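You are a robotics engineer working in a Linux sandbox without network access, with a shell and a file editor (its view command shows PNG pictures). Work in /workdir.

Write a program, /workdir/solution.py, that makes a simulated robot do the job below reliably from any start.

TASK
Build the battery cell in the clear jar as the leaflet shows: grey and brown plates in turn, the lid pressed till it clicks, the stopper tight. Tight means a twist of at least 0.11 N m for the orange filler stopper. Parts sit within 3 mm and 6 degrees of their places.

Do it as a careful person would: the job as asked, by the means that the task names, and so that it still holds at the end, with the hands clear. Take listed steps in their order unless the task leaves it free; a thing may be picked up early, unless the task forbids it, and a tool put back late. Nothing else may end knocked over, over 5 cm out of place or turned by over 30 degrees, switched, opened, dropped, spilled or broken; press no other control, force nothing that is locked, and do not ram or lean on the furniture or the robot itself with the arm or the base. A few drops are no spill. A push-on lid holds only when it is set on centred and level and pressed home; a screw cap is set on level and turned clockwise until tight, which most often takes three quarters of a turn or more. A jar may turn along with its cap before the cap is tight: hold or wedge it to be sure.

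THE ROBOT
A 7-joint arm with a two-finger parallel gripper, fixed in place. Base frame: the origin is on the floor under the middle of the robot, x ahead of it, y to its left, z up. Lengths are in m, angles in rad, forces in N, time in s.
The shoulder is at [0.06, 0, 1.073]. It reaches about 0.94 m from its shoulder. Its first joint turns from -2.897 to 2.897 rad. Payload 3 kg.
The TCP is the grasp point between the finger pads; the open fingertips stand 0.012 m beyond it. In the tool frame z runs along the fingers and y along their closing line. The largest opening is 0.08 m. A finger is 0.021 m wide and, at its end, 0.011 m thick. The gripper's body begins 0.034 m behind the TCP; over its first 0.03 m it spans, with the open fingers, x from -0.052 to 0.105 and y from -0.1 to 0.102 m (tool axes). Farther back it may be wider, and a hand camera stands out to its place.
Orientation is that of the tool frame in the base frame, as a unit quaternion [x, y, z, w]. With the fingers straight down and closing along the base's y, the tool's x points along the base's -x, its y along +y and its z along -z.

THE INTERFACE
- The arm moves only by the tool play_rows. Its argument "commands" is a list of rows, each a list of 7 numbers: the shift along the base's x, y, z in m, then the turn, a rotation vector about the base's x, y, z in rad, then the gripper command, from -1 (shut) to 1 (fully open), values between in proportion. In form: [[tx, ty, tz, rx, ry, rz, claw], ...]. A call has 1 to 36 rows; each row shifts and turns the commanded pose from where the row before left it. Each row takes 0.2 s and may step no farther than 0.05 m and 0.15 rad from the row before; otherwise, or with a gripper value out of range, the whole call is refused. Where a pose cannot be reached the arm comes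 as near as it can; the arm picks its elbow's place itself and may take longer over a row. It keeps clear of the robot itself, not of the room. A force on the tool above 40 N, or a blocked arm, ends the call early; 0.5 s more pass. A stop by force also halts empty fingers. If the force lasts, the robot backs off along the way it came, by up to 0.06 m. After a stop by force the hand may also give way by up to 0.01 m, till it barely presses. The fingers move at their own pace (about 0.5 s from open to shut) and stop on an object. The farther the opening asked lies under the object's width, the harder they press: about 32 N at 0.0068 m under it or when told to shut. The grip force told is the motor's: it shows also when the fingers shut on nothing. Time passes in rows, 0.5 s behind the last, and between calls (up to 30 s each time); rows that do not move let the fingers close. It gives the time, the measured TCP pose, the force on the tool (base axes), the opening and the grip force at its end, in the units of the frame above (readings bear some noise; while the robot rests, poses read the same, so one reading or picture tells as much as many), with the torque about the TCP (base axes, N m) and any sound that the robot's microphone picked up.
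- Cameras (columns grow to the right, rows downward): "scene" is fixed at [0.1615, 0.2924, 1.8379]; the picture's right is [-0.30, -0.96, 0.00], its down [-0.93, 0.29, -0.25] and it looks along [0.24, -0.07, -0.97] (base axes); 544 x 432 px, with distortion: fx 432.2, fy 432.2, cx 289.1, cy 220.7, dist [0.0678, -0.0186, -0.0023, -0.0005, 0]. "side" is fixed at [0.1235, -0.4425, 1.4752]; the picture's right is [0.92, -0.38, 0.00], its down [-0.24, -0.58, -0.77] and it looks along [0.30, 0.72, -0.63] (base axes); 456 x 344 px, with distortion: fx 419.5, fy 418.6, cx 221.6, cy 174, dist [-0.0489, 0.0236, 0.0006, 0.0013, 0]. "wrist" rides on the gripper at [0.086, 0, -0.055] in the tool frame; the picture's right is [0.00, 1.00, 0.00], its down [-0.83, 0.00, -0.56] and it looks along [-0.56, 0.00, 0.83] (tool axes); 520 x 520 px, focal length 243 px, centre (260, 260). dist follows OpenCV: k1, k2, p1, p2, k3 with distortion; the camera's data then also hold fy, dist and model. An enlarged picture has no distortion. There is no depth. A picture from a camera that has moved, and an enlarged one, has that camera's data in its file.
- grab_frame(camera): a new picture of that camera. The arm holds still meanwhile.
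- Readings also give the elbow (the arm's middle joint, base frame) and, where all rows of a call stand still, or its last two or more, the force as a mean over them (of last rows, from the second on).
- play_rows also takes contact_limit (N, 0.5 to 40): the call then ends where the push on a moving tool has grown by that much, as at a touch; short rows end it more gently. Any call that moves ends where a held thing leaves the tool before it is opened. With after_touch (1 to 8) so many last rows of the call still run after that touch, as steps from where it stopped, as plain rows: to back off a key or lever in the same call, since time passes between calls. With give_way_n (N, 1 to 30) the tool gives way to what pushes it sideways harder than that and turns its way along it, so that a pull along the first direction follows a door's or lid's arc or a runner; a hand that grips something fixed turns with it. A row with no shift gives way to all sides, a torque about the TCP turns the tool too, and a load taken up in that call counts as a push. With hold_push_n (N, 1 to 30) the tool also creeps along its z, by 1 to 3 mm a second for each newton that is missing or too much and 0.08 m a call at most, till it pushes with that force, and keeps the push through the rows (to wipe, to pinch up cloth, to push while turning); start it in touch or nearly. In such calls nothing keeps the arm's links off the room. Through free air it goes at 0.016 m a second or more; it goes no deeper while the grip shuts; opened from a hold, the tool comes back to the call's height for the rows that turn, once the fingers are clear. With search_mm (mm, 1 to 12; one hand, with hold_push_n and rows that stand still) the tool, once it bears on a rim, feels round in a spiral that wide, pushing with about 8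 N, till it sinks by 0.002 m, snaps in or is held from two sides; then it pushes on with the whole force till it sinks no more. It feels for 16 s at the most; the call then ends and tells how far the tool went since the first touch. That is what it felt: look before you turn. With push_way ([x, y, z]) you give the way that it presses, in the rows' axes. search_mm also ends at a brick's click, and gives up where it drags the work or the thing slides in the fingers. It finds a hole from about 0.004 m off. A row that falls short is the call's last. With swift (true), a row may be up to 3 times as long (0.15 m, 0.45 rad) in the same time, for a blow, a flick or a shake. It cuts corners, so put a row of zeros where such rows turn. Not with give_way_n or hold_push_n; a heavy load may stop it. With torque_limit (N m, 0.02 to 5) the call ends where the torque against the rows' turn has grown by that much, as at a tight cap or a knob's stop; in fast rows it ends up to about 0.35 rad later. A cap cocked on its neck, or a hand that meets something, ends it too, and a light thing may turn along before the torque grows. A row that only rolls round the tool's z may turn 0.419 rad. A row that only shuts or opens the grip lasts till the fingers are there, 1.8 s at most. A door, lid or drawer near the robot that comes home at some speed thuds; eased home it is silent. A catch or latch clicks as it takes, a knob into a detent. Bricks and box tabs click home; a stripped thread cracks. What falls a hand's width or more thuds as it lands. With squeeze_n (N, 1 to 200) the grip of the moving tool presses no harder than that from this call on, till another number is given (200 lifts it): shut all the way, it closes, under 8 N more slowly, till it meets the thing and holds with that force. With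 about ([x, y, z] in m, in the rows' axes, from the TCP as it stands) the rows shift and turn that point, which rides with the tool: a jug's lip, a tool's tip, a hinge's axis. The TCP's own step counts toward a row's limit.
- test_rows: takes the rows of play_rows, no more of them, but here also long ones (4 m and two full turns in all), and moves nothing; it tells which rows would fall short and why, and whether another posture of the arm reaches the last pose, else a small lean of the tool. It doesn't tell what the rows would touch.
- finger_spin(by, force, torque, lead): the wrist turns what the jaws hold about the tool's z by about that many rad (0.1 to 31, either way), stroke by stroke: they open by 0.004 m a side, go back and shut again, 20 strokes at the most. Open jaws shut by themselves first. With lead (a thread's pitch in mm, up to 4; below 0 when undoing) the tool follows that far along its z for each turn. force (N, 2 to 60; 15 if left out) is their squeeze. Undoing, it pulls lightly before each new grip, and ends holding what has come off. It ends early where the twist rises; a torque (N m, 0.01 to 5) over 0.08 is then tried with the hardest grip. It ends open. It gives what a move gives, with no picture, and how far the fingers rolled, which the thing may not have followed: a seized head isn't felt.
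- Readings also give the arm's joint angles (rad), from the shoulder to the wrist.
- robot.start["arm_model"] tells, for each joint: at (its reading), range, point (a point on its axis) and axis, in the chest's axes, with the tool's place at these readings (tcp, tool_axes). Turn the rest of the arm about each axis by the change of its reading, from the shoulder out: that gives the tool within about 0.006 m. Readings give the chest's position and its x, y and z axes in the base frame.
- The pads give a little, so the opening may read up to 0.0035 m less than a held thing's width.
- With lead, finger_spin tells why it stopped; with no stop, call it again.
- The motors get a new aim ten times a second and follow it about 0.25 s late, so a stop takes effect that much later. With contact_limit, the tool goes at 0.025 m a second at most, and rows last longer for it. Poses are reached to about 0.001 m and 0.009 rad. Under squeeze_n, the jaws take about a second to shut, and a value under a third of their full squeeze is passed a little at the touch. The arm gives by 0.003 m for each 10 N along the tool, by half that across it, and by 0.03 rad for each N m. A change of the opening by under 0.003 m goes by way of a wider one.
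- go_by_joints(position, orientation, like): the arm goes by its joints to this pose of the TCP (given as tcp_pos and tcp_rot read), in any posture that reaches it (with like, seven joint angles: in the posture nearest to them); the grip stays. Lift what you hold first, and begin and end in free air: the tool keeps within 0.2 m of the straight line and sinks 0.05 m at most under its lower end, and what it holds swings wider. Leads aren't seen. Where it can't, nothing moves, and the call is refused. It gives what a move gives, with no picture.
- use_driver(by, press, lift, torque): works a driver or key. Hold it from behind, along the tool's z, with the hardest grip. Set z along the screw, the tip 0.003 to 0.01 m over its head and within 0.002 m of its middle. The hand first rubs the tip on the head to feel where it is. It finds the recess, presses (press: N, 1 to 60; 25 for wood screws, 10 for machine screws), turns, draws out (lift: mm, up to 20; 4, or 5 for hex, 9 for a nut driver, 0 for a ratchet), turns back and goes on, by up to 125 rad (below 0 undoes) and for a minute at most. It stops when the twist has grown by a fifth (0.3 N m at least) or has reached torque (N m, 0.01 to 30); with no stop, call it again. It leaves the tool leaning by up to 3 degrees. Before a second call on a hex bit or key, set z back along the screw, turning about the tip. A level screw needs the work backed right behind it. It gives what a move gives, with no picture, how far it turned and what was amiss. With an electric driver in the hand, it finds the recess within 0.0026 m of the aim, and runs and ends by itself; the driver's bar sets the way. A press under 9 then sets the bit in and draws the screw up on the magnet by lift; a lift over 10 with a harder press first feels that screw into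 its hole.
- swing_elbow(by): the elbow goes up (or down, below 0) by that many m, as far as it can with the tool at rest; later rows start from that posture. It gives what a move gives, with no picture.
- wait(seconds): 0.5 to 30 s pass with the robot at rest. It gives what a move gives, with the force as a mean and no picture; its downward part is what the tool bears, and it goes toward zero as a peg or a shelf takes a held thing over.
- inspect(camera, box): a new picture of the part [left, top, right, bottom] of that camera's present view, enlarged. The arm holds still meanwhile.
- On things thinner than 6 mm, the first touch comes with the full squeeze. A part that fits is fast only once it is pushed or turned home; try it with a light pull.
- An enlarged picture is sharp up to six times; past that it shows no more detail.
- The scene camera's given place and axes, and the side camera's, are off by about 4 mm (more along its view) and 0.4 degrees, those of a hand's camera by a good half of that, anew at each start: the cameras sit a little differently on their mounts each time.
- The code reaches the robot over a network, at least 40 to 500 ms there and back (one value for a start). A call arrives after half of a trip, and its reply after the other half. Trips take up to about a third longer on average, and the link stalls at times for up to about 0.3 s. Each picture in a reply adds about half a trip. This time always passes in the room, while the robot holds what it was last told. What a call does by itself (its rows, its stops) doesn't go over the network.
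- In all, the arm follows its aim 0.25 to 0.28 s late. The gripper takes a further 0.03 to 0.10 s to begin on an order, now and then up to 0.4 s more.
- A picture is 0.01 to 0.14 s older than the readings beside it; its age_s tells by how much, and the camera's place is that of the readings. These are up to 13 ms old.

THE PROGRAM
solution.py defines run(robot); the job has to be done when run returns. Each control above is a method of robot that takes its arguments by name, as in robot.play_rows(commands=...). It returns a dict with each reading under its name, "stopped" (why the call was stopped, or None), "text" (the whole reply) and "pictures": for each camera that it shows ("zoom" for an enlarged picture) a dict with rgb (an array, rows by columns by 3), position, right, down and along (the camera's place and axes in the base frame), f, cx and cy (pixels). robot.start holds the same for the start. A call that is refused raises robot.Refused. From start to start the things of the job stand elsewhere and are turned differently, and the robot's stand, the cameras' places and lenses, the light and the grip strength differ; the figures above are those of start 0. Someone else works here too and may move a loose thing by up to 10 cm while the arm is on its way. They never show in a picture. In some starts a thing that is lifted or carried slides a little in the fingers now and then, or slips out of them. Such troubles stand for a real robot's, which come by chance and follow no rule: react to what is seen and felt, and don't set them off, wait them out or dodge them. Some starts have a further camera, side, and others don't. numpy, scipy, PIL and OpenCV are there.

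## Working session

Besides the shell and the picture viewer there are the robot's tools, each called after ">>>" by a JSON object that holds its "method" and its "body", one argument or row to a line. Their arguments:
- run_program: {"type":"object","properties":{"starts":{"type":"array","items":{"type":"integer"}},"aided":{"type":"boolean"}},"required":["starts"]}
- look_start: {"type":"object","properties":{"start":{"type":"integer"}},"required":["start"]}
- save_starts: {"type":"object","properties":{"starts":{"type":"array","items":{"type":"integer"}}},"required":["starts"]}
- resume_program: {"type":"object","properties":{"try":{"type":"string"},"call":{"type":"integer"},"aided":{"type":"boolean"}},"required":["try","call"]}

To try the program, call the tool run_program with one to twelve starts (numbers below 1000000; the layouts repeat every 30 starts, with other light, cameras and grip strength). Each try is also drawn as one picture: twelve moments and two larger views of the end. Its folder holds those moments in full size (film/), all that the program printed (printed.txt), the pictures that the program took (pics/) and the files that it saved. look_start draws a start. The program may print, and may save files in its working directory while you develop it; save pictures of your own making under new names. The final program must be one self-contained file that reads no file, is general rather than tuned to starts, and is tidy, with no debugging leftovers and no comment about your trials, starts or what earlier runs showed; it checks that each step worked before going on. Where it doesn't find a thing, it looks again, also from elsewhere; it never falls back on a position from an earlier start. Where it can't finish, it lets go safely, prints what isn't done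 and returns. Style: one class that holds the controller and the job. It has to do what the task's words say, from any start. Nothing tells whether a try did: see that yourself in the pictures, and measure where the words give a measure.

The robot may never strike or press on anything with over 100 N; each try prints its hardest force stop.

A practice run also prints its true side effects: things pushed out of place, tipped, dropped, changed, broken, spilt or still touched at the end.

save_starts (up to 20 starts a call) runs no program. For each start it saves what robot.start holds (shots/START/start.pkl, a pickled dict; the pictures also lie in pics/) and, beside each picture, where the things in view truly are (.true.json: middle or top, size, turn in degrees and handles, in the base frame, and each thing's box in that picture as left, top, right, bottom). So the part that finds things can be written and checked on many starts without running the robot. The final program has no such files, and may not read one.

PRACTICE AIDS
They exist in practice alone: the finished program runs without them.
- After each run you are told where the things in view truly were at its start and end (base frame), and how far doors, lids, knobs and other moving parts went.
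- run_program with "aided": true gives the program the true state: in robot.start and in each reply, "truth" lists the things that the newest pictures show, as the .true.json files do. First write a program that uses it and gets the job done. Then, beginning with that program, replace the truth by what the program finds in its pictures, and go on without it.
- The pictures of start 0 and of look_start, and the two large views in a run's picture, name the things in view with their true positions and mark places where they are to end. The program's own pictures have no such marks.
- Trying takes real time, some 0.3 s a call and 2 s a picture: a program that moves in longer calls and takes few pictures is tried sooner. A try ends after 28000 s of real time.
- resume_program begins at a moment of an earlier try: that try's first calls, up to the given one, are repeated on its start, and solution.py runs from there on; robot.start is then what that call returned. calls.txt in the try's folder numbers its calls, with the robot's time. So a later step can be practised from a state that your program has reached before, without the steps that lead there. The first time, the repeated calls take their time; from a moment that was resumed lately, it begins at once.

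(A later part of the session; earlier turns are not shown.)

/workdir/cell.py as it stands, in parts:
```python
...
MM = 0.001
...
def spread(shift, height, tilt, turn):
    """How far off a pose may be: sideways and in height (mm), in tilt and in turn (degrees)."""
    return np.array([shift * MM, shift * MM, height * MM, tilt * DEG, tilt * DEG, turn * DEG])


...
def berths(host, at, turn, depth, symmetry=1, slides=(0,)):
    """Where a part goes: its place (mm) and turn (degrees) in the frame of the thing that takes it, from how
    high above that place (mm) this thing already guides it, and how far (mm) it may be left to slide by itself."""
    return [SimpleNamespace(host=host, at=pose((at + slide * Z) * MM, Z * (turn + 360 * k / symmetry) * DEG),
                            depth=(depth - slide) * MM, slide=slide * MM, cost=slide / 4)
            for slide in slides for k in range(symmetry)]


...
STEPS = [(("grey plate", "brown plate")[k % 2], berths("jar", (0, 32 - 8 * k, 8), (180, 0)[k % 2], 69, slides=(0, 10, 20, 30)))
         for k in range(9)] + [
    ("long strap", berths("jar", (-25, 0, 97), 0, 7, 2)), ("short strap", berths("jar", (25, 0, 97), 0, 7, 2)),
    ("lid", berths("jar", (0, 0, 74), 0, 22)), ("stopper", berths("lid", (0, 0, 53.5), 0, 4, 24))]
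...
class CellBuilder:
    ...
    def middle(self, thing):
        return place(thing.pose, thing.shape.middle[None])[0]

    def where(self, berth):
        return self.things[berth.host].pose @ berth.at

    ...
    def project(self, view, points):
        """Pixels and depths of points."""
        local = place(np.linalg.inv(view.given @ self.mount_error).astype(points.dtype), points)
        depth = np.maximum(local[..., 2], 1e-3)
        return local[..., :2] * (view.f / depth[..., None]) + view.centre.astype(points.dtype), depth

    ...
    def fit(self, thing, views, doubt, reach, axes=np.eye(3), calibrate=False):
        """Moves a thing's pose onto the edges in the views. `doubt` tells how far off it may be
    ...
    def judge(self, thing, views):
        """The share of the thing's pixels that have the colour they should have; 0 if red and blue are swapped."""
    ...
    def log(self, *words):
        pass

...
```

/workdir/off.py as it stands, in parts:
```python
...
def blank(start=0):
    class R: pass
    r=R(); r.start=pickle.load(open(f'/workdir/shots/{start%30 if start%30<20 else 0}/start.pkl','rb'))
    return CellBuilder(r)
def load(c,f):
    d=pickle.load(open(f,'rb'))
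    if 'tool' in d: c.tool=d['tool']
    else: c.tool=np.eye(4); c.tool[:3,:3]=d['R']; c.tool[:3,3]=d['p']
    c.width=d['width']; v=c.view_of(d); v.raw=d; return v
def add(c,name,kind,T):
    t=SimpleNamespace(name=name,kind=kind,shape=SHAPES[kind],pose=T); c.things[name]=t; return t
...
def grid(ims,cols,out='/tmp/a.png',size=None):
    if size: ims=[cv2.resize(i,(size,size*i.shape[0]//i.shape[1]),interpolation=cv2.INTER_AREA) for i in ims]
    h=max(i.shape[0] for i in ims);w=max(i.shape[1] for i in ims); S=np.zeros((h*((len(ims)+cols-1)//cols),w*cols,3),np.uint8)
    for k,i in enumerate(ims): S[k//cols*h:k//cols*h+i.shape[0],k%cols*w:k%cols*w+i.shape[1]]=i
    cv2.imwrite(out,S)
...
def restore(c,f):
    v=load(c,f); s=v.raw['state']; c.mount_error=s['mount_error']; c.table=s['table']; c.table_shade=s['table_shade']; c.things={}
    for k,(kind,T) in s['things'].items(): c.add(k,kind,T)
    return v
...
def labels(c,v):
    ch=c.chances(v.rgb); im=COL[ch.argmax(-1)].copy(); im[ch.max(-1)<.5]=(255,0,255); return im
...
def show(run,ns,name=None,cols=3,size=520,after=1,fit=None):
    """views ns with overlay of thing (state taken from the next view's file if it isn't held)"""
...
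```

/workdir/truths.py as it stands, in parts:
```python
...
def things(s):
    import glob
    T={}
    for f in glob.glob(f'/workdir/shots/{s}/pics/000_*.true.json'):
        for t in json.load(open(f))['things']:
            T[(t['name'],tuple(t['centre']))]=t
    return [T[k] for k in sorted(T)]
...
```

View /tmp/a.png

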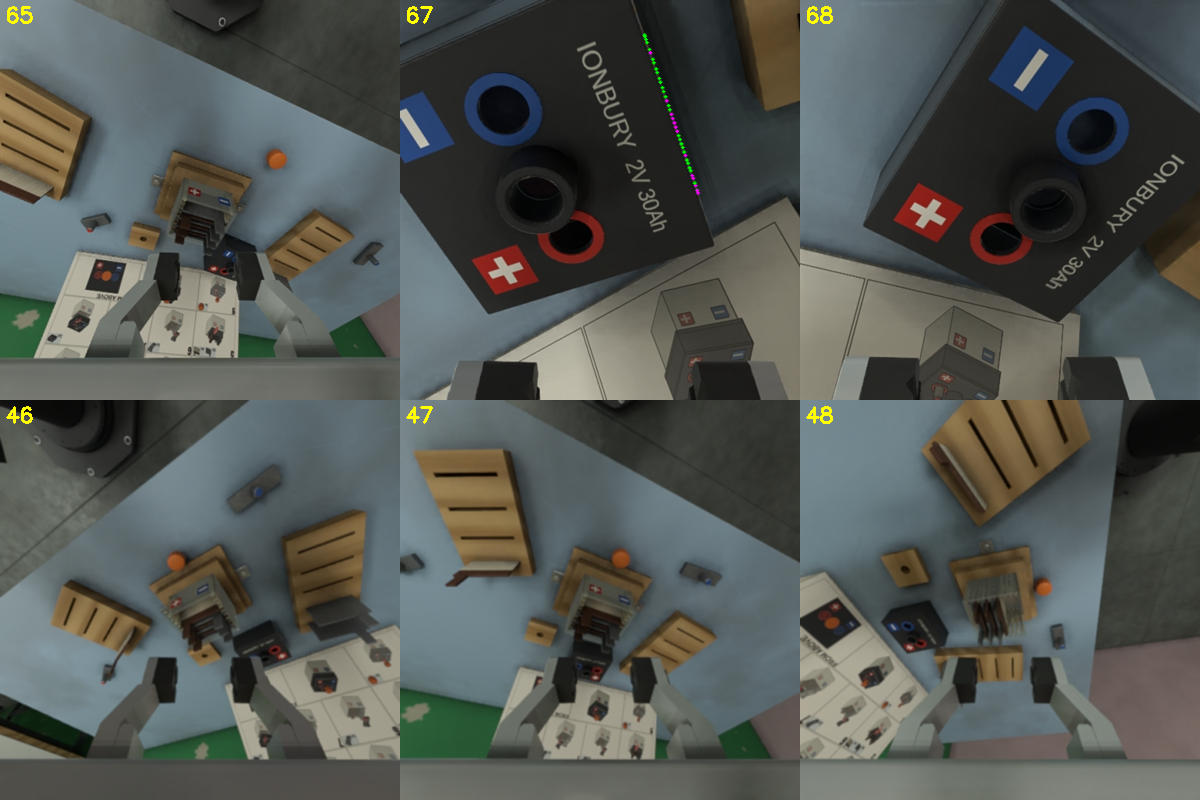

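```bash
cd /workdir; grep -A14 "INJECT" runs/025_start45/log.txt | cut -c1-120; grep -A12 "INJECT grey plate 2" runs/025_start44/log.txt | cut -c1-120; cat src/d_see.py
```

```text
[45|300] INJECT brown plate 3 10 11 [300.9 550.4 963.5]
[45|302] HEARD thud
Trying again, as the brown plate 3 slipped out of the fingers.
[48|313]   cand brown plate 3 [283.6 567.3 804.7] 0.0 0.68 0.96
[48|313]   cand brown plate 3 [264.7 597.7 776.9] 0.53 0.18 0.6
[48|313]   cand brown plate 3 [267.  600.1 777.3] 0.42 0.13 0.8
[48|313]   cand brown plate 3 [277.8 595.6 760.1] 0.39 0.25 0.69
[48|313]   cand brown plate 3 [265.4 598.6 776.1] -0.11 0.15 0.51
[48|313]   cand brown plate 3 [274.9 591.7 760.2] 0.2 0.24 0.66
[48|313]   cand brown plate 3 [290.6 584.1 778.3] -0.64 0.62 0.54
[48|313]   cand brown plate 3 [280.  577.7 773.8] -0.5 0.48 0.61
[48|313]   cand brown plate 3 [285.8 579.1 784.5] 0.0 0.25 0.63
[48|313] find brown plate 3 True [] 0
[48|313]   cand brown plate 3 [377.8 391.3 741. ] 0.4 0.0 0.0
[48|313]   cand brown plate 3 [387.5 396.3 741.1] 0.3 0.0 0.0
[63|484] INJECT grey plate 2 13 14 [261.5 507.9 964.2]
Trying again, as the grey plate 2 slipped out of the fingers.
[66|499]   cand grey plate 2 [279.2 489.7 805.7] -0.04 0.69 0.94
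[66|499]   cand grey plate 2 [280.6 644.2 840.3] 0.13 0.43 0.61
[66|499]   cand grey plate 2 [322.4 566.6 888.7] 0.18 0.23 0.44
[66|499]   cand grey plate 2 [317.2 589.8 890.8] 0.42 0.21 0.47
[66|499]   cand grey plate 2 [272.5 685.7 820.7] 0.5 0.32 0.65
[66|499]   cand grey plate 2 [314.  592.5 906.5] 1.0 0.2 0.43
[66|499]   cand grey plate 2 [307.  675.2 812.6] 0.14 0.36 0.57
[66|499]   cand grey plate 2 [310.3 605.9 894.2] 0.76 0.26 0.46
[66|499]   cand grey plate 2 [269.3 671.5 838.4] 0.43 0.37 0.55
[66|499] find grey plate 2 True [] 0
[66|499]   cand grey plate 2 [326.5 713.3 741.3] 0.17 0.43 0.62

    # ------------------------------------------------------------------ seeing

    def view_of(self, picture):
        given = np.eye(4)
        given[:3] = np.column_stack([picture[key] for key in ("right", "down", "along", "position")])
        return SimpleNamespace(given=given, f=picture["f"], centre=np.array([picture["cx"], picture["cy"]]),
                               rgb=cv2.GaussianBlur(picture["rgb"].astype(np.float32), (0, 0), 0.7),
                               hand=self.hand_things(self.tool, self.width), chance=None)

    def project(self, view, points):
        """Pixels and depths of points."""
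        local = place(np.linalg.inv(view.given @ self.mount_error).astype(points.dtype), points)
        depth = np.maximum(local[..., 2], 1e-3)
        return local[..., :2] * (view.f / depth[..., None]) + view.centre.astype(points.dtype), depth

    def rays(self, view, pixels):
        """The camera's place, and the rays through pixels, each of depth 1."""
        camera = view.given @ self.mount_error
        return camera[:3, 3], np.column_stack([(pixels - view.centre) / view.f, np.ones(len(pixels))]) @ camera[:3, :3].T

    def trace(self, view, pixels, things, through_glass=False):
        """What the models put at these pixels: depth, colour, normal and the number of the thing."""
        eye, rays = self.rays(view, pixels)
        nearness = np.maximum(rays[:, 2] / (self.table - 2 * MM - eye[2]), 1e-3)
        colour, normal, owner = np.full(len(rays), TABLE), np.tile(Z, (len(rays), 1)), np.full(len(rays), -1)
        ways = unit(rays)
        for number, thing in enumerate(things + view.hand):
            turn, shape = thing.pose[:3, :3], thing.shape
            towards = turn @ shape.middle + thing.pose[:3, 3] - eye
            near = np.flatnonzero(towards @ towards - (ways @ towards) ** 2 < shape.radius ** 2)
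            if len(near):
                found, face = cast(shape, (eye - thing.pose[:3, 3]) @ turn, rays[near] @ turn, through_glass)
                wins = found > nearness[near]
                near, face = near[wins], face[wins]
                nearness[near], colour[near], owner[near] = found[wins], shape.colours[face], number
                normal[near] = shape.planes[face, :3] @ turn.T
        return 1 / nearness, colour, normal, owner

    def chances(self, rgb):
        """For each pixel and colour of the palette, how well they agree, from 0 to 1."""
        logs = np.log(rgb + 4) - self.table_shade
        tint = np.stack([logs[..., 0] - logs[..., 1], logs[..., 2] - logs[..., 1], logs.mean(-1)], -1)
        trust = np.minimum(np.exp((tint[..., 2:] + 0.5) * [1.1, 1.1, 0]), 1)
        misfit = np.stack([(((tint - mean) * scale * trust) ** 2).sum(-1) for mean, scale in PALETTE], -1)
        agreement = (1 + misfit / 6) ** -4
        return (agreement / np.maximum(agreement.max(-1, keepdims=True), 0.008)).astype(np.float32)

    def edge_clues(self, thing, view, reach):
        """The thing's visible edge points, each with the picture's best edges within `reach` of it."""
        things = [thing] + [other for other in self.placed() if other is not thing]
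        camera = view.given @ self.mount_error
        points = place(thing.pose, thing.shape.edges[:, 0])
        along, left, right = np.moveaxis(thing.shape.edges[:, 1:] @ thing.pose[:3, :3].T, 1, 0)
        sight = unit(points - camera[:3, 3])
        faces_left, faces_right = (left * sight).sum(1) < 0, (right * sight).sum(1) < 0
        sheet = np.cross(sight, along)
        pixels, depth = self.project(view, points)
        keep = (faces_left != faces_right) | (faces_left & ((left * right).sum(1) < 0.8))
        keep &= (np.linalg.norm(sheet, axis=1) > 0.25) & (depth > 0.03)
        keep &= np.all((pixels > 5) & (pixels < np.array(view.rgb.shape[1::-1]) - 6), axis=1)
        points, pixels, depth, sheet = points[keep], pixels[keep], depth[keep], sheet[keep]
        across = unit(sheet @ camera[:3, :2])
        traced = self.trace(view, np.vstack([pixels, pixels - 2.5 * across, pixels + 2.5 * across]), things, True)
        far, colour, normal, owner = (np.stack(np.split(values, 3)) for values in traced)
        keep = (far[0] > depth - 1.2 * MM) & np.any(owner[1:] == 0, axis=0) & np.all(owner < len(things), axis=0)
        keep &= (colour[1] != colour[2]) | ((normal[1] * normal[2]).sum(1) < 0.8)
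        if keep.sum() < 6:
            return None
        points, pixels, across, colour, owner = points[keep], pixels[keep], across[keep], colour[1:, keep], owner[1:, keep]
        size = depth[keep] / view.f
        steps = np.arange(-int(reach / size.min()) - 6, int(reach / size.min()) + 7)
        line = pixels[:, None] + steps[:, None] * across[:, None]
        sideways = across[:, None, ::-1] * [1, -1]
        profile = np.mean([cv2.remap(view.rgb, (line + k * sideways).astype(np.float32), None, cv2.INTER_LINEAR,
                                     borderMode=cv2.BORDER_REPLICATE) for k in (-1.5, 0, 1.5)], axis=0)
        slope = np.linalg.norm(profile[:, 4:-2] - profile[:, 2:-4], axis=-1)
        contrast = (slope / (0.05 * profile[:, 3:-3].mean(-1) + 2.5)) ** 2
        strength = contrast / (contrast + 1)
        chance = np.pad(self.chances(profile), ((0, 0), (0, 0), (0, 1)))
        rows = np.arange(len(points))
        for side, beside in enumerate((chance[:, :-6], chance[:, 6:])):
            mine, other = beside[rows, :, colour[side]], beside[rows, :, colour[1 - side]]
            mine[colour[side] == ANY] = 1
            expected = (owner[side] == 0) | (colour[0] == colour[1])
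            strength *= 0.2 + 0.8 * np.where(expected[:, None], mine, 1 - other * (1 - mine))
        before, peak, after = slope[:, :-2], slope[:, 1:-1], slope[:, 2:]
        strength = strength[:, 1:-1] * ((peak > before) & (peak >= after))
        offset = steps[4:-4] + 0.5 * (after - before) / np.maximum(2 * peak - before - after, 1e-6)
        best = np.argsort(-strength, axis=1)[:, :4]
        way = np.column_stack([across, -((pixels - view.centre) * across).sum(1) / view.f]) @ camera[:3, :3].T
        return SimpleNamespace(points=points, way=way, offsets=offset[rows[:, None], best] * size[:, None],
                               strengths=strength[rows[:, None], best], blur=np.maximum(0.8 * size, 0.25 * MM),
                               weight=np.full(len(points), min(1.0, 60 / len(points))), camera=camera)

    def fit(self, thing, views, doubt, reach, axes=np.eye(3), calibrate=False):
        """Moves a thing's pose onto the edges in the views. `doubt` tells how far off it may be
        (shift and turn, along `axes`). With `calibrate` the camera's mount is fitted as well.
        Returns the share of its visible edges that the pictures bear out."""
        basis = np.kron(np.eye(2), axes) * doubt
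        known = np.zeros(12 if calibrate else 6)
        reaches = [max(reach / 2.2 ** k, 1.2 * MM) for k in range(int(np.log(max(reach / MM, 1)) / 0.79) + 2)]
        for reach in reaches:
            clues = [clue for clue in (self.edge_clues(thing, view, reach) for view in views) if clue]
            if not clues:
                return 0.0
            middle = place(thing.pose, thing.shape.middle[None])
            slopes = []
            for clue in clues:
                slope = [np.hstack([clue.way, np.cross(clue.points - middle, clue.way)]) @ basis]
                if calibrate:
                    lever = np.cross(clue.points - clue.camera[:3, 3], clue.way)
                    slope.append(-np.hstack([clue.way @ clue.camera[:3, :3], lever @ clue.camera[:3, :3]]) * MOUNT_SPREAD)
                slopes.append(np.hstack(slope))
            offsets, strengths, blur, weight = (np.concatenate([getattr(clue, key) for clue in clues])
                                                for key in ("offsets", "strengths", "blur", "weight"))
            step, support = self.best_step(np.vstack(slopes), offsets, strengths, blur, weight, known, reach)
            known += step
            thing.pose = nudged(thing.pose, basis @ step[:6], thing.shape.middle)
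            if calibrate:
                self.mount_error = self.mount_error @ pose(*np.split(step[6:] * MOUNT_SPREAD, 2))
        return support

    def best_step(self, slopes, offsets, strengths, blur, weight, known, reach):
        """The step, in units of its spread, that brings most edge points onto edges of the picture."""
        def agreement(steps, tolerance):
            miss = (offsets - (steps @ slopes.T)[..., None]) / np.maximum(blur, tolerance)[:, None]
            return strengths * np.exp(-0.5 * np.minimum(miss ** 2, 40))

        step = np.zeros(len(known))
        stiffness = slopes.T @ (slopes * weight[:, None])
        scatter = np.linalg.cholesky(np.linalg.inv(stiffness / weight.sum() * len(step) / reach ** 2 * 3 + np.eye(len(step))))
        for scale in (1, 0.5, 0.25) if reach > 1.5 * MM else ():
            tries = step + np.vstack([0 * step, self.random.normal(size=(250, len(step))) @ scatter.T * scale])
            merit = agreement(tries, reach * scale / 4).max(-1) @ weight - 0.25 * ((known + tries) ** 2).sum(1)
            step = tries[merit.argmax()]
        for tolerance in np.geomspace(reach / 5, reach / 10, 6):
            share = agreement(step, 1.5 * np.maximum(blur, tolerance))
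            share *= (weight / np.maximum(blur, tolerance) ** 2 / (share.sum(1) + 0.15))[:, None]
            step = np.linalg.solve(slopes.T @ (slopes * share.sum(1)[:, None]) + np.eye(len(step)),
                                   slopes.T @ (share * offsets).sum(1) - known)
        return step, agreement(step, 2 * blur).max(1) @ weight / weight.sum()

    def evidence(self, view, known):
        """Maps of how much better each colour explains the picture than the known things do, and of their depth."""
        stride = 1 if view.f < 400 else 3
        if view.chance is None:
            view.chance = self.chances(view.rgb[::stride, ::stride])
        rows, columns = np.indices(view.chance.shape[:2])
        pixels = np.column_stack([columns.ravel(), rows.ravel()]) * float(stride)
        depth, colour, _, owner = (values.reshape(*rows.shape, -1)[..., 0] for values in self.trace(view, pixels, known))
        expected = np.take_along_axis(view.chance, np.minimum(colour, ORANGE)[..., None], -1)
        gain = np.maximum(view.chance - np.maximum(expected, 0.3), -0.45)
        printed = [number for number, thing in enumerate(known) if thing.kind == "leaflet"]
        gain[(colour >= ANY) | np.isin(owner, printed)] = 0
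        bare = cv2.morphologyEx(np.uint8(view.chance[..., TABLE] > 0.8), cv2.MORPH_OPEN, np.ones((7, 7)))
        table = np.zeros_like(bare)
        if bare.any():
            cv2.fillConvexPoly(table, cv2.convexHull(cv2.findNonZero(bare)), 1)
        beyond = ((table == 0) & (owner < 0))[..., None] & (np.arange(len(PALETTE)) != CREAM)
        gain[beyond] = np.minimum(gain[beyond], 0)
        depth[colour == GLASS] = 9
        return SimpleNamespace(view=view, stride=stride, gain=np.pad(gain, ((1, 1), (1, 1), (0, 0))),
                               depth=np.pad(depth, 1), pixels=pixels, counts=np.pad((gain != 0).any(-1), 1))

    def colour_score(self, shape, poses, maps, every=1, by_pixels=False):
        """For each pose: the evidence that the shape gathers there, and the most it could."""
        spots, colours = shape.spots[::every], shape.spot_colours[::every]
        gathered, most = np.zeros((2, len(poses)))
        for chunk in np.array_split(np.arange(len(poses)), len(poses) // 2000 + 1):
            points = place(poses[chunk].astype(np.float32), spots)
            for seen in maps:
                sight = np.einsum("nij,ni->nj", poses[chunk, :3, :3], seen.view.given[:3, 3] - poses[chunk, :3, 3])
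                area = shape.spot_areas[:, ::every][((sight - shape.middle) @ SIGHTS.T).argmax(1)]
                pixels, depth = self.project(seen.view, points)
                column, row = (np.clip(pixels[..., k] / seen.stride + 1.5, 0, seen.depth.shape[1 - k] - 1).astype(int)
                               for k in (0, 1))
                area = area / (depth ** 2 if by_pixels else 1) * (depth < seen.depth[row, column] + 0.012)
                gathered[chunk] += (area * seen.gain[row, column, colours]).sum(1)
                most[chunk] += (area * seen.counts[row, column]).sum(1) * 0.7
        return gathered, most + 1e-9

    def guesses(self, shape, maps, rests, count):
        """Poses that put some spot of the shape on a pixel of its colour. Without `rests`, in any posture."""
        poses = np.tile(np.eye(4), (count, 1, 1))
        if rests is None:
            poses[:, :3, :3] = Rotation.random(count, random_state=self.random).as_matrix()
        else:
            yaw = Rotation.from_rotvec(self.random.uniform(-np.pi, np.pi, (count, 1)) * Z)
            poses[:, :3, :3] = (yaw * Rotation.from_rotvec(self.random.choice(np.array(rests, float), count))).as_matrix()
        poses[:, 2, 3] = self.table - place(poses, shape.corners)[..., 2].min(1)
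        if rests is None:
            poses[:, 2, 3] += self.random.choice([0, 0, 0.01, 0.026, 0.026, 0.05, 0.09], count)
        spot = self.random.integers(len(shape.spots), size=count)
        points = place(poses, shape.spots[spot, None])[:, 0]
        source = self.random.integers(len(maps), size=count)
        for (number, seen), colour in product(enumerate(maps), np.unique(shape.spot_colours)):
            which = np.flatnonzero((source == number) & (shape.spot_colours[spot] == colour))
            weights = np.maximum(cv2.blur(seen.gain[1:-1, 1:-1, colour], (5, 5)), 0).astype(float).ravel() ** 2 + 1e-12
            eye, rays = self.rays(seen.view, seen.pixels[self.random.choice(len(weights), len(which), p=weights / weights.sum())])
            reach = (points[which, 2] - eye[2]) / np.minimum(rays[:, 2], -0.05)
            poses[which, :2, 3] = (eye + rays * reach[:, None] - points[which])[:, :2]
        return poses

    def hunt(self, shape, maps, rests, near=None):
        """The likeliest few poses of a shape by colour, if given within (point, radius) `near`."""
        poses = self.guesses(shape, maps, rests, 12000 if rests else 60000)
        if near is not None:
            poses = poses[np.linalg.norm(place(poses, shape.middle[None])[:, 0, :2] - near[0][:2], axis=1) < near[1]]
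        if len(poses) == 0:
            return []
        scores = self.colour_score(shape, poses, maps, 4, not rests)[0]
        freedom = np.array([1, 1, 0, 0, 0, 1]) if rests else np.ones(6)
        for keep, scale in zip((240, 240, 160, 120, 80, 60, 50, 50, 40, 40), np.geomspace(0.25, 0.025, 10)):
            poses = poses[fittest(place(poses, shape.middle[None])[:, 0], scores, shape.radius * 0.7, keep)]
            steps = self.random.normal(size=(len(poses), 14 if rests else 30, 6)) * freedom * scale
            steps *= self.random.uniform(0.3, 1.2, steps.shape[:2] + (1,)) * np.repeat([shape.radius * 0.7, 1], 3)
            steps[:, 0] = 0
            steps[:, 1] = [0, 0, 0, 0, 0, np.pi]
            tries = nudged(np.repeat(poses, steps.shape[1], 0), steps.reshape(-1, 6), shape.middle)
            tries[:, 2, 3] += np.maximum(self.table - place(tries, shape.corners)[..., 2].min(1), 0)
            merit = self.colour_score(shape, tries, maps, 2 if keep > 100 else 1, not rests)[0].reshape(steps.shape[:2])
            poses, scores = tries[merit.argmax(1) + np.arange(len(poses)) * steps.shape[1]], merit.max(1)
        corners, best = place(poses, shape.corners), []
        for k in np.argsort(-scores):
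            nearby = np.linalg.norm((corners - corners[k]).mean(1), axis=1) < shape.radius
            if (scores[k] > max(0.75 * scores[nearby].max(), 0.3 * scores.max(), 0)
                    and all(np.abs(corners[k] - corners[other]).max() > shape.radius / 4 for other in best)):
                best.append(k)
        best = np.array(best, int)
        return list(poses[best[fittest(corners[best].mean(1), scores[best], shape.radius, 6 if rests else 8)]])
```

```bash
cd /workdir; cat > /tmp/t.py <<'EOF'
from off import *
def trial(c,views,kind,k0):
    t=c.add('probe',kind); out=[]
    for k in range(k0,9):
        for turn in (0,180):
            t.pose=p0=c.where(berths('jar',(0,32-8*k,8),turn,69)[0])
            s=c.fit(t,views,spread(.7,.3,.7,.7),2*MM); j=c.judge(t,views); out.append((round(s*j,2),round(s,2),round(j,2),k,turn))
    del c.things['probe']
    return sorted(out)[::-1][:2]
for run in ('024_start34','024_start36','024_start38'):
    L=open(f'runs/{run}/log.txt').read(); c=blank(int(run[-2:]))
    for k,(n,name) in enumerate(re.findall(r'\[(\d+)\|\d+\] seated (\w+ plate \d)',L)):
        if k not in (0,1,2,5,6): continue
        restore(c,f'runs/{run}/v{int(n)+1}.pkl'); v=load(c,f'runs/{run}/v{n}.pkl')
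        neg=trial(c,[v],STEPS[k+1][0],k+1)
        c.things[name].pose=None
        print(run[-2:],k,'pos',trial(c,[v],STEPS[k][0],k),'neg',neg[0])
for run,ns,name,k in (('025_start44',(64,65,66),'grey plate 2',6),('025_start45',(46,47,48),'brown plate 3',5)):
    c=blank(int(run[-2:])); V=[restore(c,f'runs/{run}/v{n}.pkl') for n in ns]
    print('far pos',trial(c,V,STEPS[k][0],k)); c.things[name].pose=c.where(STEPS[k][1][0]); print('neg',trial(c,V,STEPS[k+1][0],k+1),trial(c,V,STEPS[k][0],k+1))
EOF
python3 - < /tmp/t.py
```

```text
34 0 pos [(np.float64(0.56), np.float64(0.58), np.float64(0.97), 0, 180), (np.float64(0.16), np.float64(0.18), np.float64(0.93), 2, 180)] neg (np.float64(0.12), np.float64(0.32), np.float64(0.39), 3, 0)
34 1 pos [(np.float64(0.8), np.float64(0.88), np.float64(0.91), 1, 0), (np.float64(0.1), np.float64(0.2), np.float64(0.48), 4, 0)] neg (np.float64(0.02), np.float64(0.1), np.float64(0.17), 5, 180)
34 2 pos [(np.float64(0.7), np.float64(0.72), np.float64(0.97), 2, 180), (np.float64(0.17), np.float64(0.18), np.float64(0.95), 5, 180)] neg (np.float64(0.12), np.float64(0.28), np.float64(0.43), 5, 0)
34 5 pos [(np.float64(0.78), np.float64(0.83), np.float64(0.94), 5, 0), (np.float64(0.12), np.float64(0.13), np.float64(0.9), 6, 0)] neg (np.float64(0.02), np.float64(0.06), np.float64(0.31), 6, 180)
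34 6 pos [(np.float64(0.78), np.float64(0.8), np.float64(0.97), 6, 180), (np.float64(0.16), np.float64(0.17), np.float64(0.91), 8, 180)] neg (np.float64(0.03), np.float64(0.1), np.float64(0.31), 7, 0)
36 0 pos [(np.float64(0.54), np.float64(0.56), np.float64(0.97), 0, 180), (np.float64(0.2), np.float64(0.21), np.float64(0.93), 2, 180)] neg (np.float64(0.07), np.float64(0.19), np.float64(0.38), 3, 0)
36 1 pos [(np.float64(0.84), np.float64(0.89), np.float64(0.94), 1, 0), (np.float64(0.11), np.float64(0.13), np.float64(0.89), 2, 0)] neg (np.float64(0.03), np.float64(0.09), np.float64(0.32), 2, 180)
36 2 pos [(np.float64(0.72), np.float64(0.74), np.float64(0.97), 2, 180), (np.float64(0.24), np.float64(0.25), np.float64(0.94), 3, 180)] neg (np.float64(0.05), np.float64(0.2), np.float64(0.24), 5, 0)
36 5 pos [(np.float64(0.81), np.float64(0.86), np.float64(0.94), 5, 0), (np.float64(0.1), np.float64(0.11), np.float64(0.94), 6, 0)] neg (np.float64(0.02), np.float64(0.07), np.float64(0.26), 6, 180)
36 6 pos [(np.float64(0.8), np.float64(0.82), np.float64(0.97), 6, 180), (np.float64(0.19), np.float64(0.21), np.float64(0.88), 8, 180)] neg (np.float64(0.05), np.float64(0.14), np.float64(0.36), 7, 0)
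38 0 pos [(np.float64(0.68), np.float64(0.71), np.float64(0.96), 0, 180), (np.float64(0.21), np.float64(0.22), np.float64(0.93), 3, 180)] neg (np.float64(0.03), np.float64(0.23), np.float64(0.15), 3, 0)
38 1 pos [(np.float64(0.85), np.float64(0.9), np.float64(0.94), 1, 0), (np.float64(0.12), np.float64(0.22), np.float64(0.55), 4, 0)] neg (np.float64(0.05), np.float64(0.15), np.float64(0.32), 7, 0)
38 2 pos [(np.float64(0.77), np.float64(0.79), np.float64(0.97), 2, 180), (np.float64(0.25), np.float64(0.27), np.float64(0.93), 5, 180)] neg (np.float64(0.04), np.float64(0.24), np.float64(0.16), 5, 0)
38 5 pos [(np.float64(0.86), np.float64(0.91), np.float64(0.94), 5, 0), (np.float64(0.11), np.float64(0.11), np.float64(0.94), 6, 0)] neg (np.float64(0.04), np.float64(0.1), np.float64(0.37), 6, 180)
38 6 pos [(np.float64(0.79), np.float64(0.81), np.float64(0.97), 6, 180), (np.float64(0.22), np.float64(0.25), np.float64(0.9), 7, 180)] neg (np.float64(0.03), np.float64(0.1), np.float64(0.32), 8, 0)
far pos [(np.float64(0.63), np.float64(0.67), np.float64(0.93), 6, 180), (np.float64(0.21), np.float64(0.29), np.float64(0.73), 7, 180)]
neg [(np.float64(0.03), np.float64(0.15), np.float64(0.19), 7, 0), (np.float64(0.02), np.float64(0.11), np.float64(0.14), 8, 0)] [(np.float64(0.23), np.float64(0.31), np.float64(0.73), 8, 180), (np.float64(0.2), np.float64(0.28), np.float64(0.71), 7, 180)]
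far pos [(np.float64(0.63), np.float64(0.67), np.float64(0.95), 5, 0), (np.float64(0.17), np.float64(0.25), np.float64(0.68), 6, 0)]
neg [(np.float64(0.06), np.float64(0.15), np.float64(0.43), 6, 180), (np.float64(0.04), np.float64(0.14), np.float64(0.31), 7, 180)] [(np.float64(0.16), np.float64(0.23), np.float64(0.71), 6, 0), (np.float64(0.07), np.float64(0.18), np.float64(0.4), 7, 180)]
```

```bash
cd /workdir; for f in runs/0*_start*/log.txt; do grep -v "cand\|find\|hemmed\|HEARD" $f | awk -v f=$f '/INJECT/{inj=1} /slipped out|slipped/{ if(!inj) print substr(f,6,11), "|", substr(p2,1,34), "|", substr(p1,1,44), "|", $0; inj=0} {p2=p1; p1=$0}' | cut -c1-150; done; grep -l "left the tool" runs/*/printed.txt runs/*/log.txt 2>/dev/null
```

```text
015_start4/ | [56|433] grip grey plate 1 0.0137  | [56|435] STOPPED stopped in row 5: the held  | Trying again, as the grey plate 1 slipped out of the
018_start30 | [32|215] plan brown plate 2 1.59 ( | [32|220] STOPPED stopped in row 14: the held | Trying again, as the brown plate 2 slipped out of th
018_start30 | [59|437] held brown plate 2 [0.96, | [59|443] STOPPED stopped in row 4: the held  | Trying again, as the brown plate 2 slipped out of th
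018_start42 | [84|542] confirm short strap 0.66  | [84|546] grip short strap 0.023 [-0.5  0.2 - | Trying again, as the short strap slipped out of the 
018_start42 | [92|616] confirm short strap 0.66  | [92|620] grip short strap 0.023 [-0.8 -0.2   | Trying again, as the short strap slipped out of the 
018_start42 | [111|764] plan short strap 8.49 (0 | [111|781] STOPPED stopped in row 12: the hel | Trying again, as the short strap slipped out of the 
018_start42 | [111|781] STOPPED stopped in row 1 | Trying again, as the short strap slipped out | Giving up, as the short strap slipped out of the fin
020_start30 | [51|337] confirm brown plate 4 0.9 | [51|341] grip brown plate 4 0.0135 [ 0.   0. | Trying again, as the brown plate 4 slipped out of th
023_start32 | [36|235] grip grey plate 3 0.0133  | [36|237] STOPPED stopped in row 5: the held  | Trying again, as the grey plate 3 slipped out of the
024_start40 | [34|249] grip brown plate 2 0.0136 | [34|251] STOPPED stopped in row 5: the held  | Trying again, as the brown plate 2 slipped out of th
024_start40 | [42|314] confirm brown plate 2 0.9 | [42|320] grip brown plate 2 0.0137 [ 1.  -0. | Trying again, as the brown plate 2 slipped out of th
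025_start47 | [62|485] grip grey plate 4 0.0137  | [62|487] STOPPED stopped in row 5: the held  | Trying again, as the grey plate 4 slipped out of the
runs/007_start2/printed.txt
runs/015_start4/log.txt
runs/018_start30/log.txt
runs/018_start42/log.txt
runs/023_start32/log.txt
runs/024_start40/log.txt
runs/025_start47/log.txt
```

```bash
cd /workdir; cat > /tmp/t.py <<'EOF'
import re,glob,numpy as np
for f in sorted(glob.glob('runs/02[0345]_start*/log.txt')+glob.glob('runs/018_start*/log.txt')):
    L=open(f).read().split('\n'); out=[]; c=[]; cur=None
    started=False
    for l in L:
        if ' plan ' in l: started=True
        m=re.match(r'\[(\d+)\|\d+\]   cand (.*?) \[(.*?)\] (\S+) (\S+) (\S+)',l)
        if m and started:
            if cur!=m[1]: c=[]; cur=m[1]
            c.append((m[2],*map(float,m.groups()[3:])))
        elif (' plan ' in l) and c:
            b=max(c,key=lambda e:e[2]*e[3]); c=[]
            if b[0]!='stopper' or b[2]<.6: out.append(f"{b[0][:5]}{b[0][-1]}:{b[1]},{b[2]},{b[3]}")
    if out: print(f[5:16],' '.join(out))
EOF
python3 - < /tmp/t.py;  cat > /tmp/t.py <<'EOF'
from off import *
show('025_start45',[51,52,53],'brown plate 3',size=400,after=4); a=cv2.imread('/tmp/a.png')
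show('025_start33',[91,98,105],'brown plate 4',size=400,after=0); b=cv2.imread('/tmp/a.png')
cv2.imwrite('/tmp/a.png',np.vstack([a,b]))
EOF
python3 - < /tmp/t.py; grep -v "cand\|hemmed\|False \[\]" runs/025_start33/log.txt | grep -A22 "INJECT brown" | cut -c1-130
```

```text
018_start30 brown2:0.41,0.8,0.99 brown2:0.41,0.85,0.99 brown2:0.41,0.84,0.99 brown2:0.29,0.82,0.97
018_start42 shortp:0.68,0.65,0.85 shortp:0.67,0.66,0.85
018_start49 stoppr:0.9,0.56,0.91
020_start30 brown4:0.37,0.75,0.97 long p:0.57,0.65,0.81
020_start39 stoppr:0.91,0.59,0.9
020_start42 stoppr:0.86,0.51,0.87 stoppr:0.89,0.51,0.86
023_start32 grey 3:0.73,0.78,0.97
024_start34 shortp:0.7,0.56,0.83
024_start35 long p:0.77,0.69,0.92 shortp:0.66,0.71,0.83
024_start40 brown2:0.34,0.85,0.98 brown2:0.39,0.87,0.95
025_start33 grey 3:0.97,0.76,0.98 grey 2:0.68,0.82,0.91 brown4:0.09,0.85,0.96 brown4:0.11,0.83,0.97 brown4:0.15,0.91,0.98 brown4:0.33,0.89,0.98 grey 1:0.76,0.82,0.94
025_start44 grey 4:0.69,0.83,0.87 brown3:0.33,0.89,0.99 grey 2:0.51,0.45,0.54
025_start45 brown3:0.29,0.65,0.98
025_start47 grey 5:0.66,0.8,0.84 grey 4:0.98,0.76,0.98 grey 4:0.73,0.83,0.92 grey 3:0.69,0.81,0.89 brown3:0.2,0.84,0.83 long p:0.64,0.7,0.84 lidd:0.7,0.86,0.91
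[84|636] INJECT brown plate 4 2 4 [469.4 337.  853.8]
Trying again, as the brown plate 4 slipped out of the fingers.
[87|652] find brown plate 4 True [59.7 59.2 59.1 43. ] [452.9 355.5 791.6]
[87|652] find brown plate 4 False [61.7] [394.  335.3 741. ]
[87|652] find brown plate 4 False [48.5 23.4] [404.7 334.7 741.1]
[90|680] find brown plate 4 True [56.4 34.4] [452.4 355.2 812. ]
[90|680] plan brown plate 4 2.87 (0.014, array([ 0.,  0., -1.]), 'jar')
[91|694] confirm brown plate 4 0.29 0.58 [ 0.   0.6 -1.2  1.1 -1.2 -0.4]
Trying again, as the brown plate 4 is not where it was.
[94|706] find brown plate 4 True [60.  59.6 39.3] [452.8 355.6 791.4]
[94|706] find brown plate 4 False [73.7] [395.1 334.3 741. ]
[94|706] find brown plate 4 False [57.9 49.5] [419.6 348.2 741. ]
[97|735] find brown plate 4 True [56.  55.9 47.5 39.6 39.5] [452.3 355.5 811.9]
[97|735] plan brown plate 4 1.96 (0.014, array([ 0.,  0., -1.]), 'jar')
[98|749] confirm brown plate 4 0.29 0.58 [-0.1  0.4 -1.2  1.2 -1.2 -0.2]
Trying again, as the brown plate 4 is not where it was.
[101|762] find brown plate 4 True [60.5 58.9 37.2] [452.9 355.8 791.4]
[101|762] find brown plate 4 False [70.3] [399.9 338.6 741. ]
[101|762] find brown plate 4 False [44.2] [430.2 356.3 740.9]
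[104|791] find brown plate 4 True [60.4 52.  47.5 46.9] [452.9 355.7 811.7]
[104|791] plan brown plate 4 5.09 (0.014, array([ 0.,  0., -1.]), 'jar')
[105|806] confirm brown plate 4 0.29 0.58 [-0.1  0.2 -1.2  1.3 -1.3 -0.2]
Trying again, as the brown plate 4 is not where it was.
```

View /tmp/a.png

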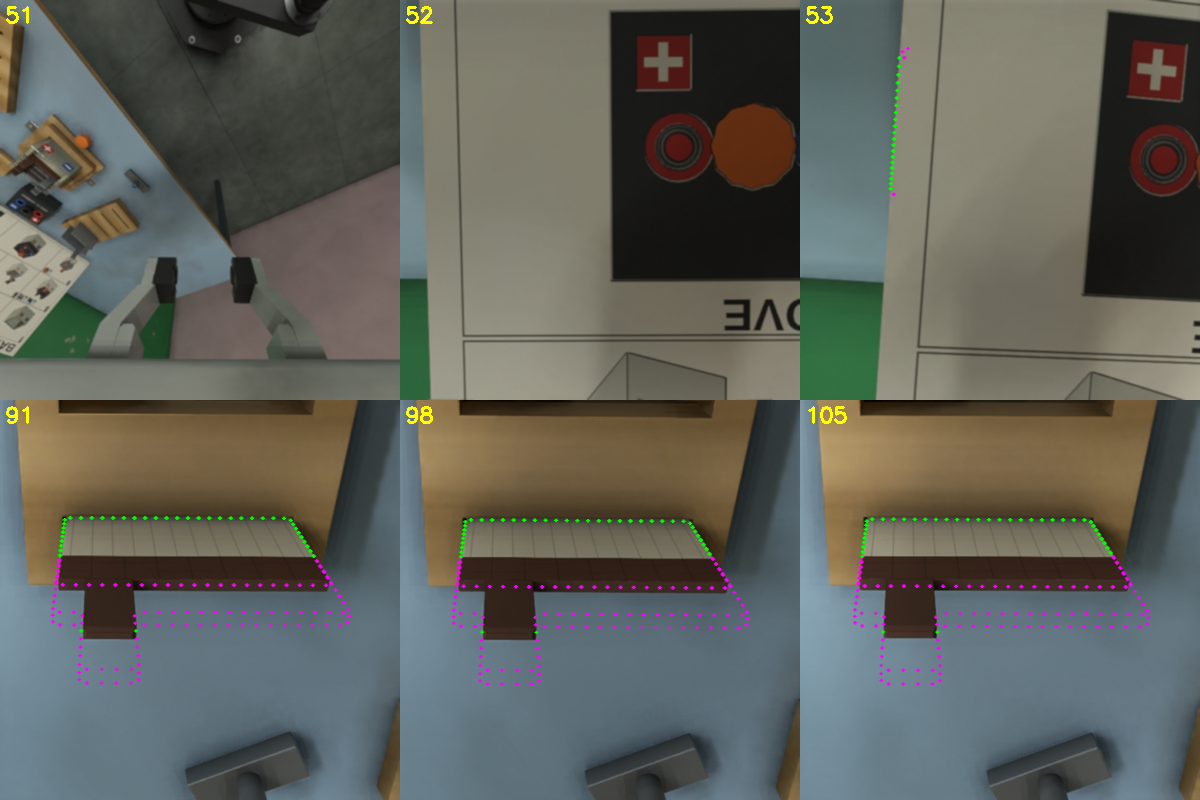

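```bash
cd /workdir; cat > /tmp/t.py <<'EOF'
from off import *
ims=[]
for run,n in (('025_start44',65),('025_start45',47),('025_start47',37),('025_start33',42)):
    c=blank(int(run[-2:])); v=restore(c,f'runs/{run}/v{n}.pkl')
    u=c.project(v,c.middle(c.things['jar'])[None])[0][0].astype(int).clip(70,450)
    cut=lambda im: cv2.resize(im[u[1]-70:u[1]+70,u[0]-70:u[0]+70],(280,280),interpolation=cv2.INTER_NEAREST)
    ims.append(np.vstack([cut(np.clip(v.rgb*1.3,0,255).astype(np.uint8)[...,::-1]),cut(labels(c,v))]))
grid(ims,4)
EOF
python3 - < /tmp/t.py
```

```text
(no output)
```

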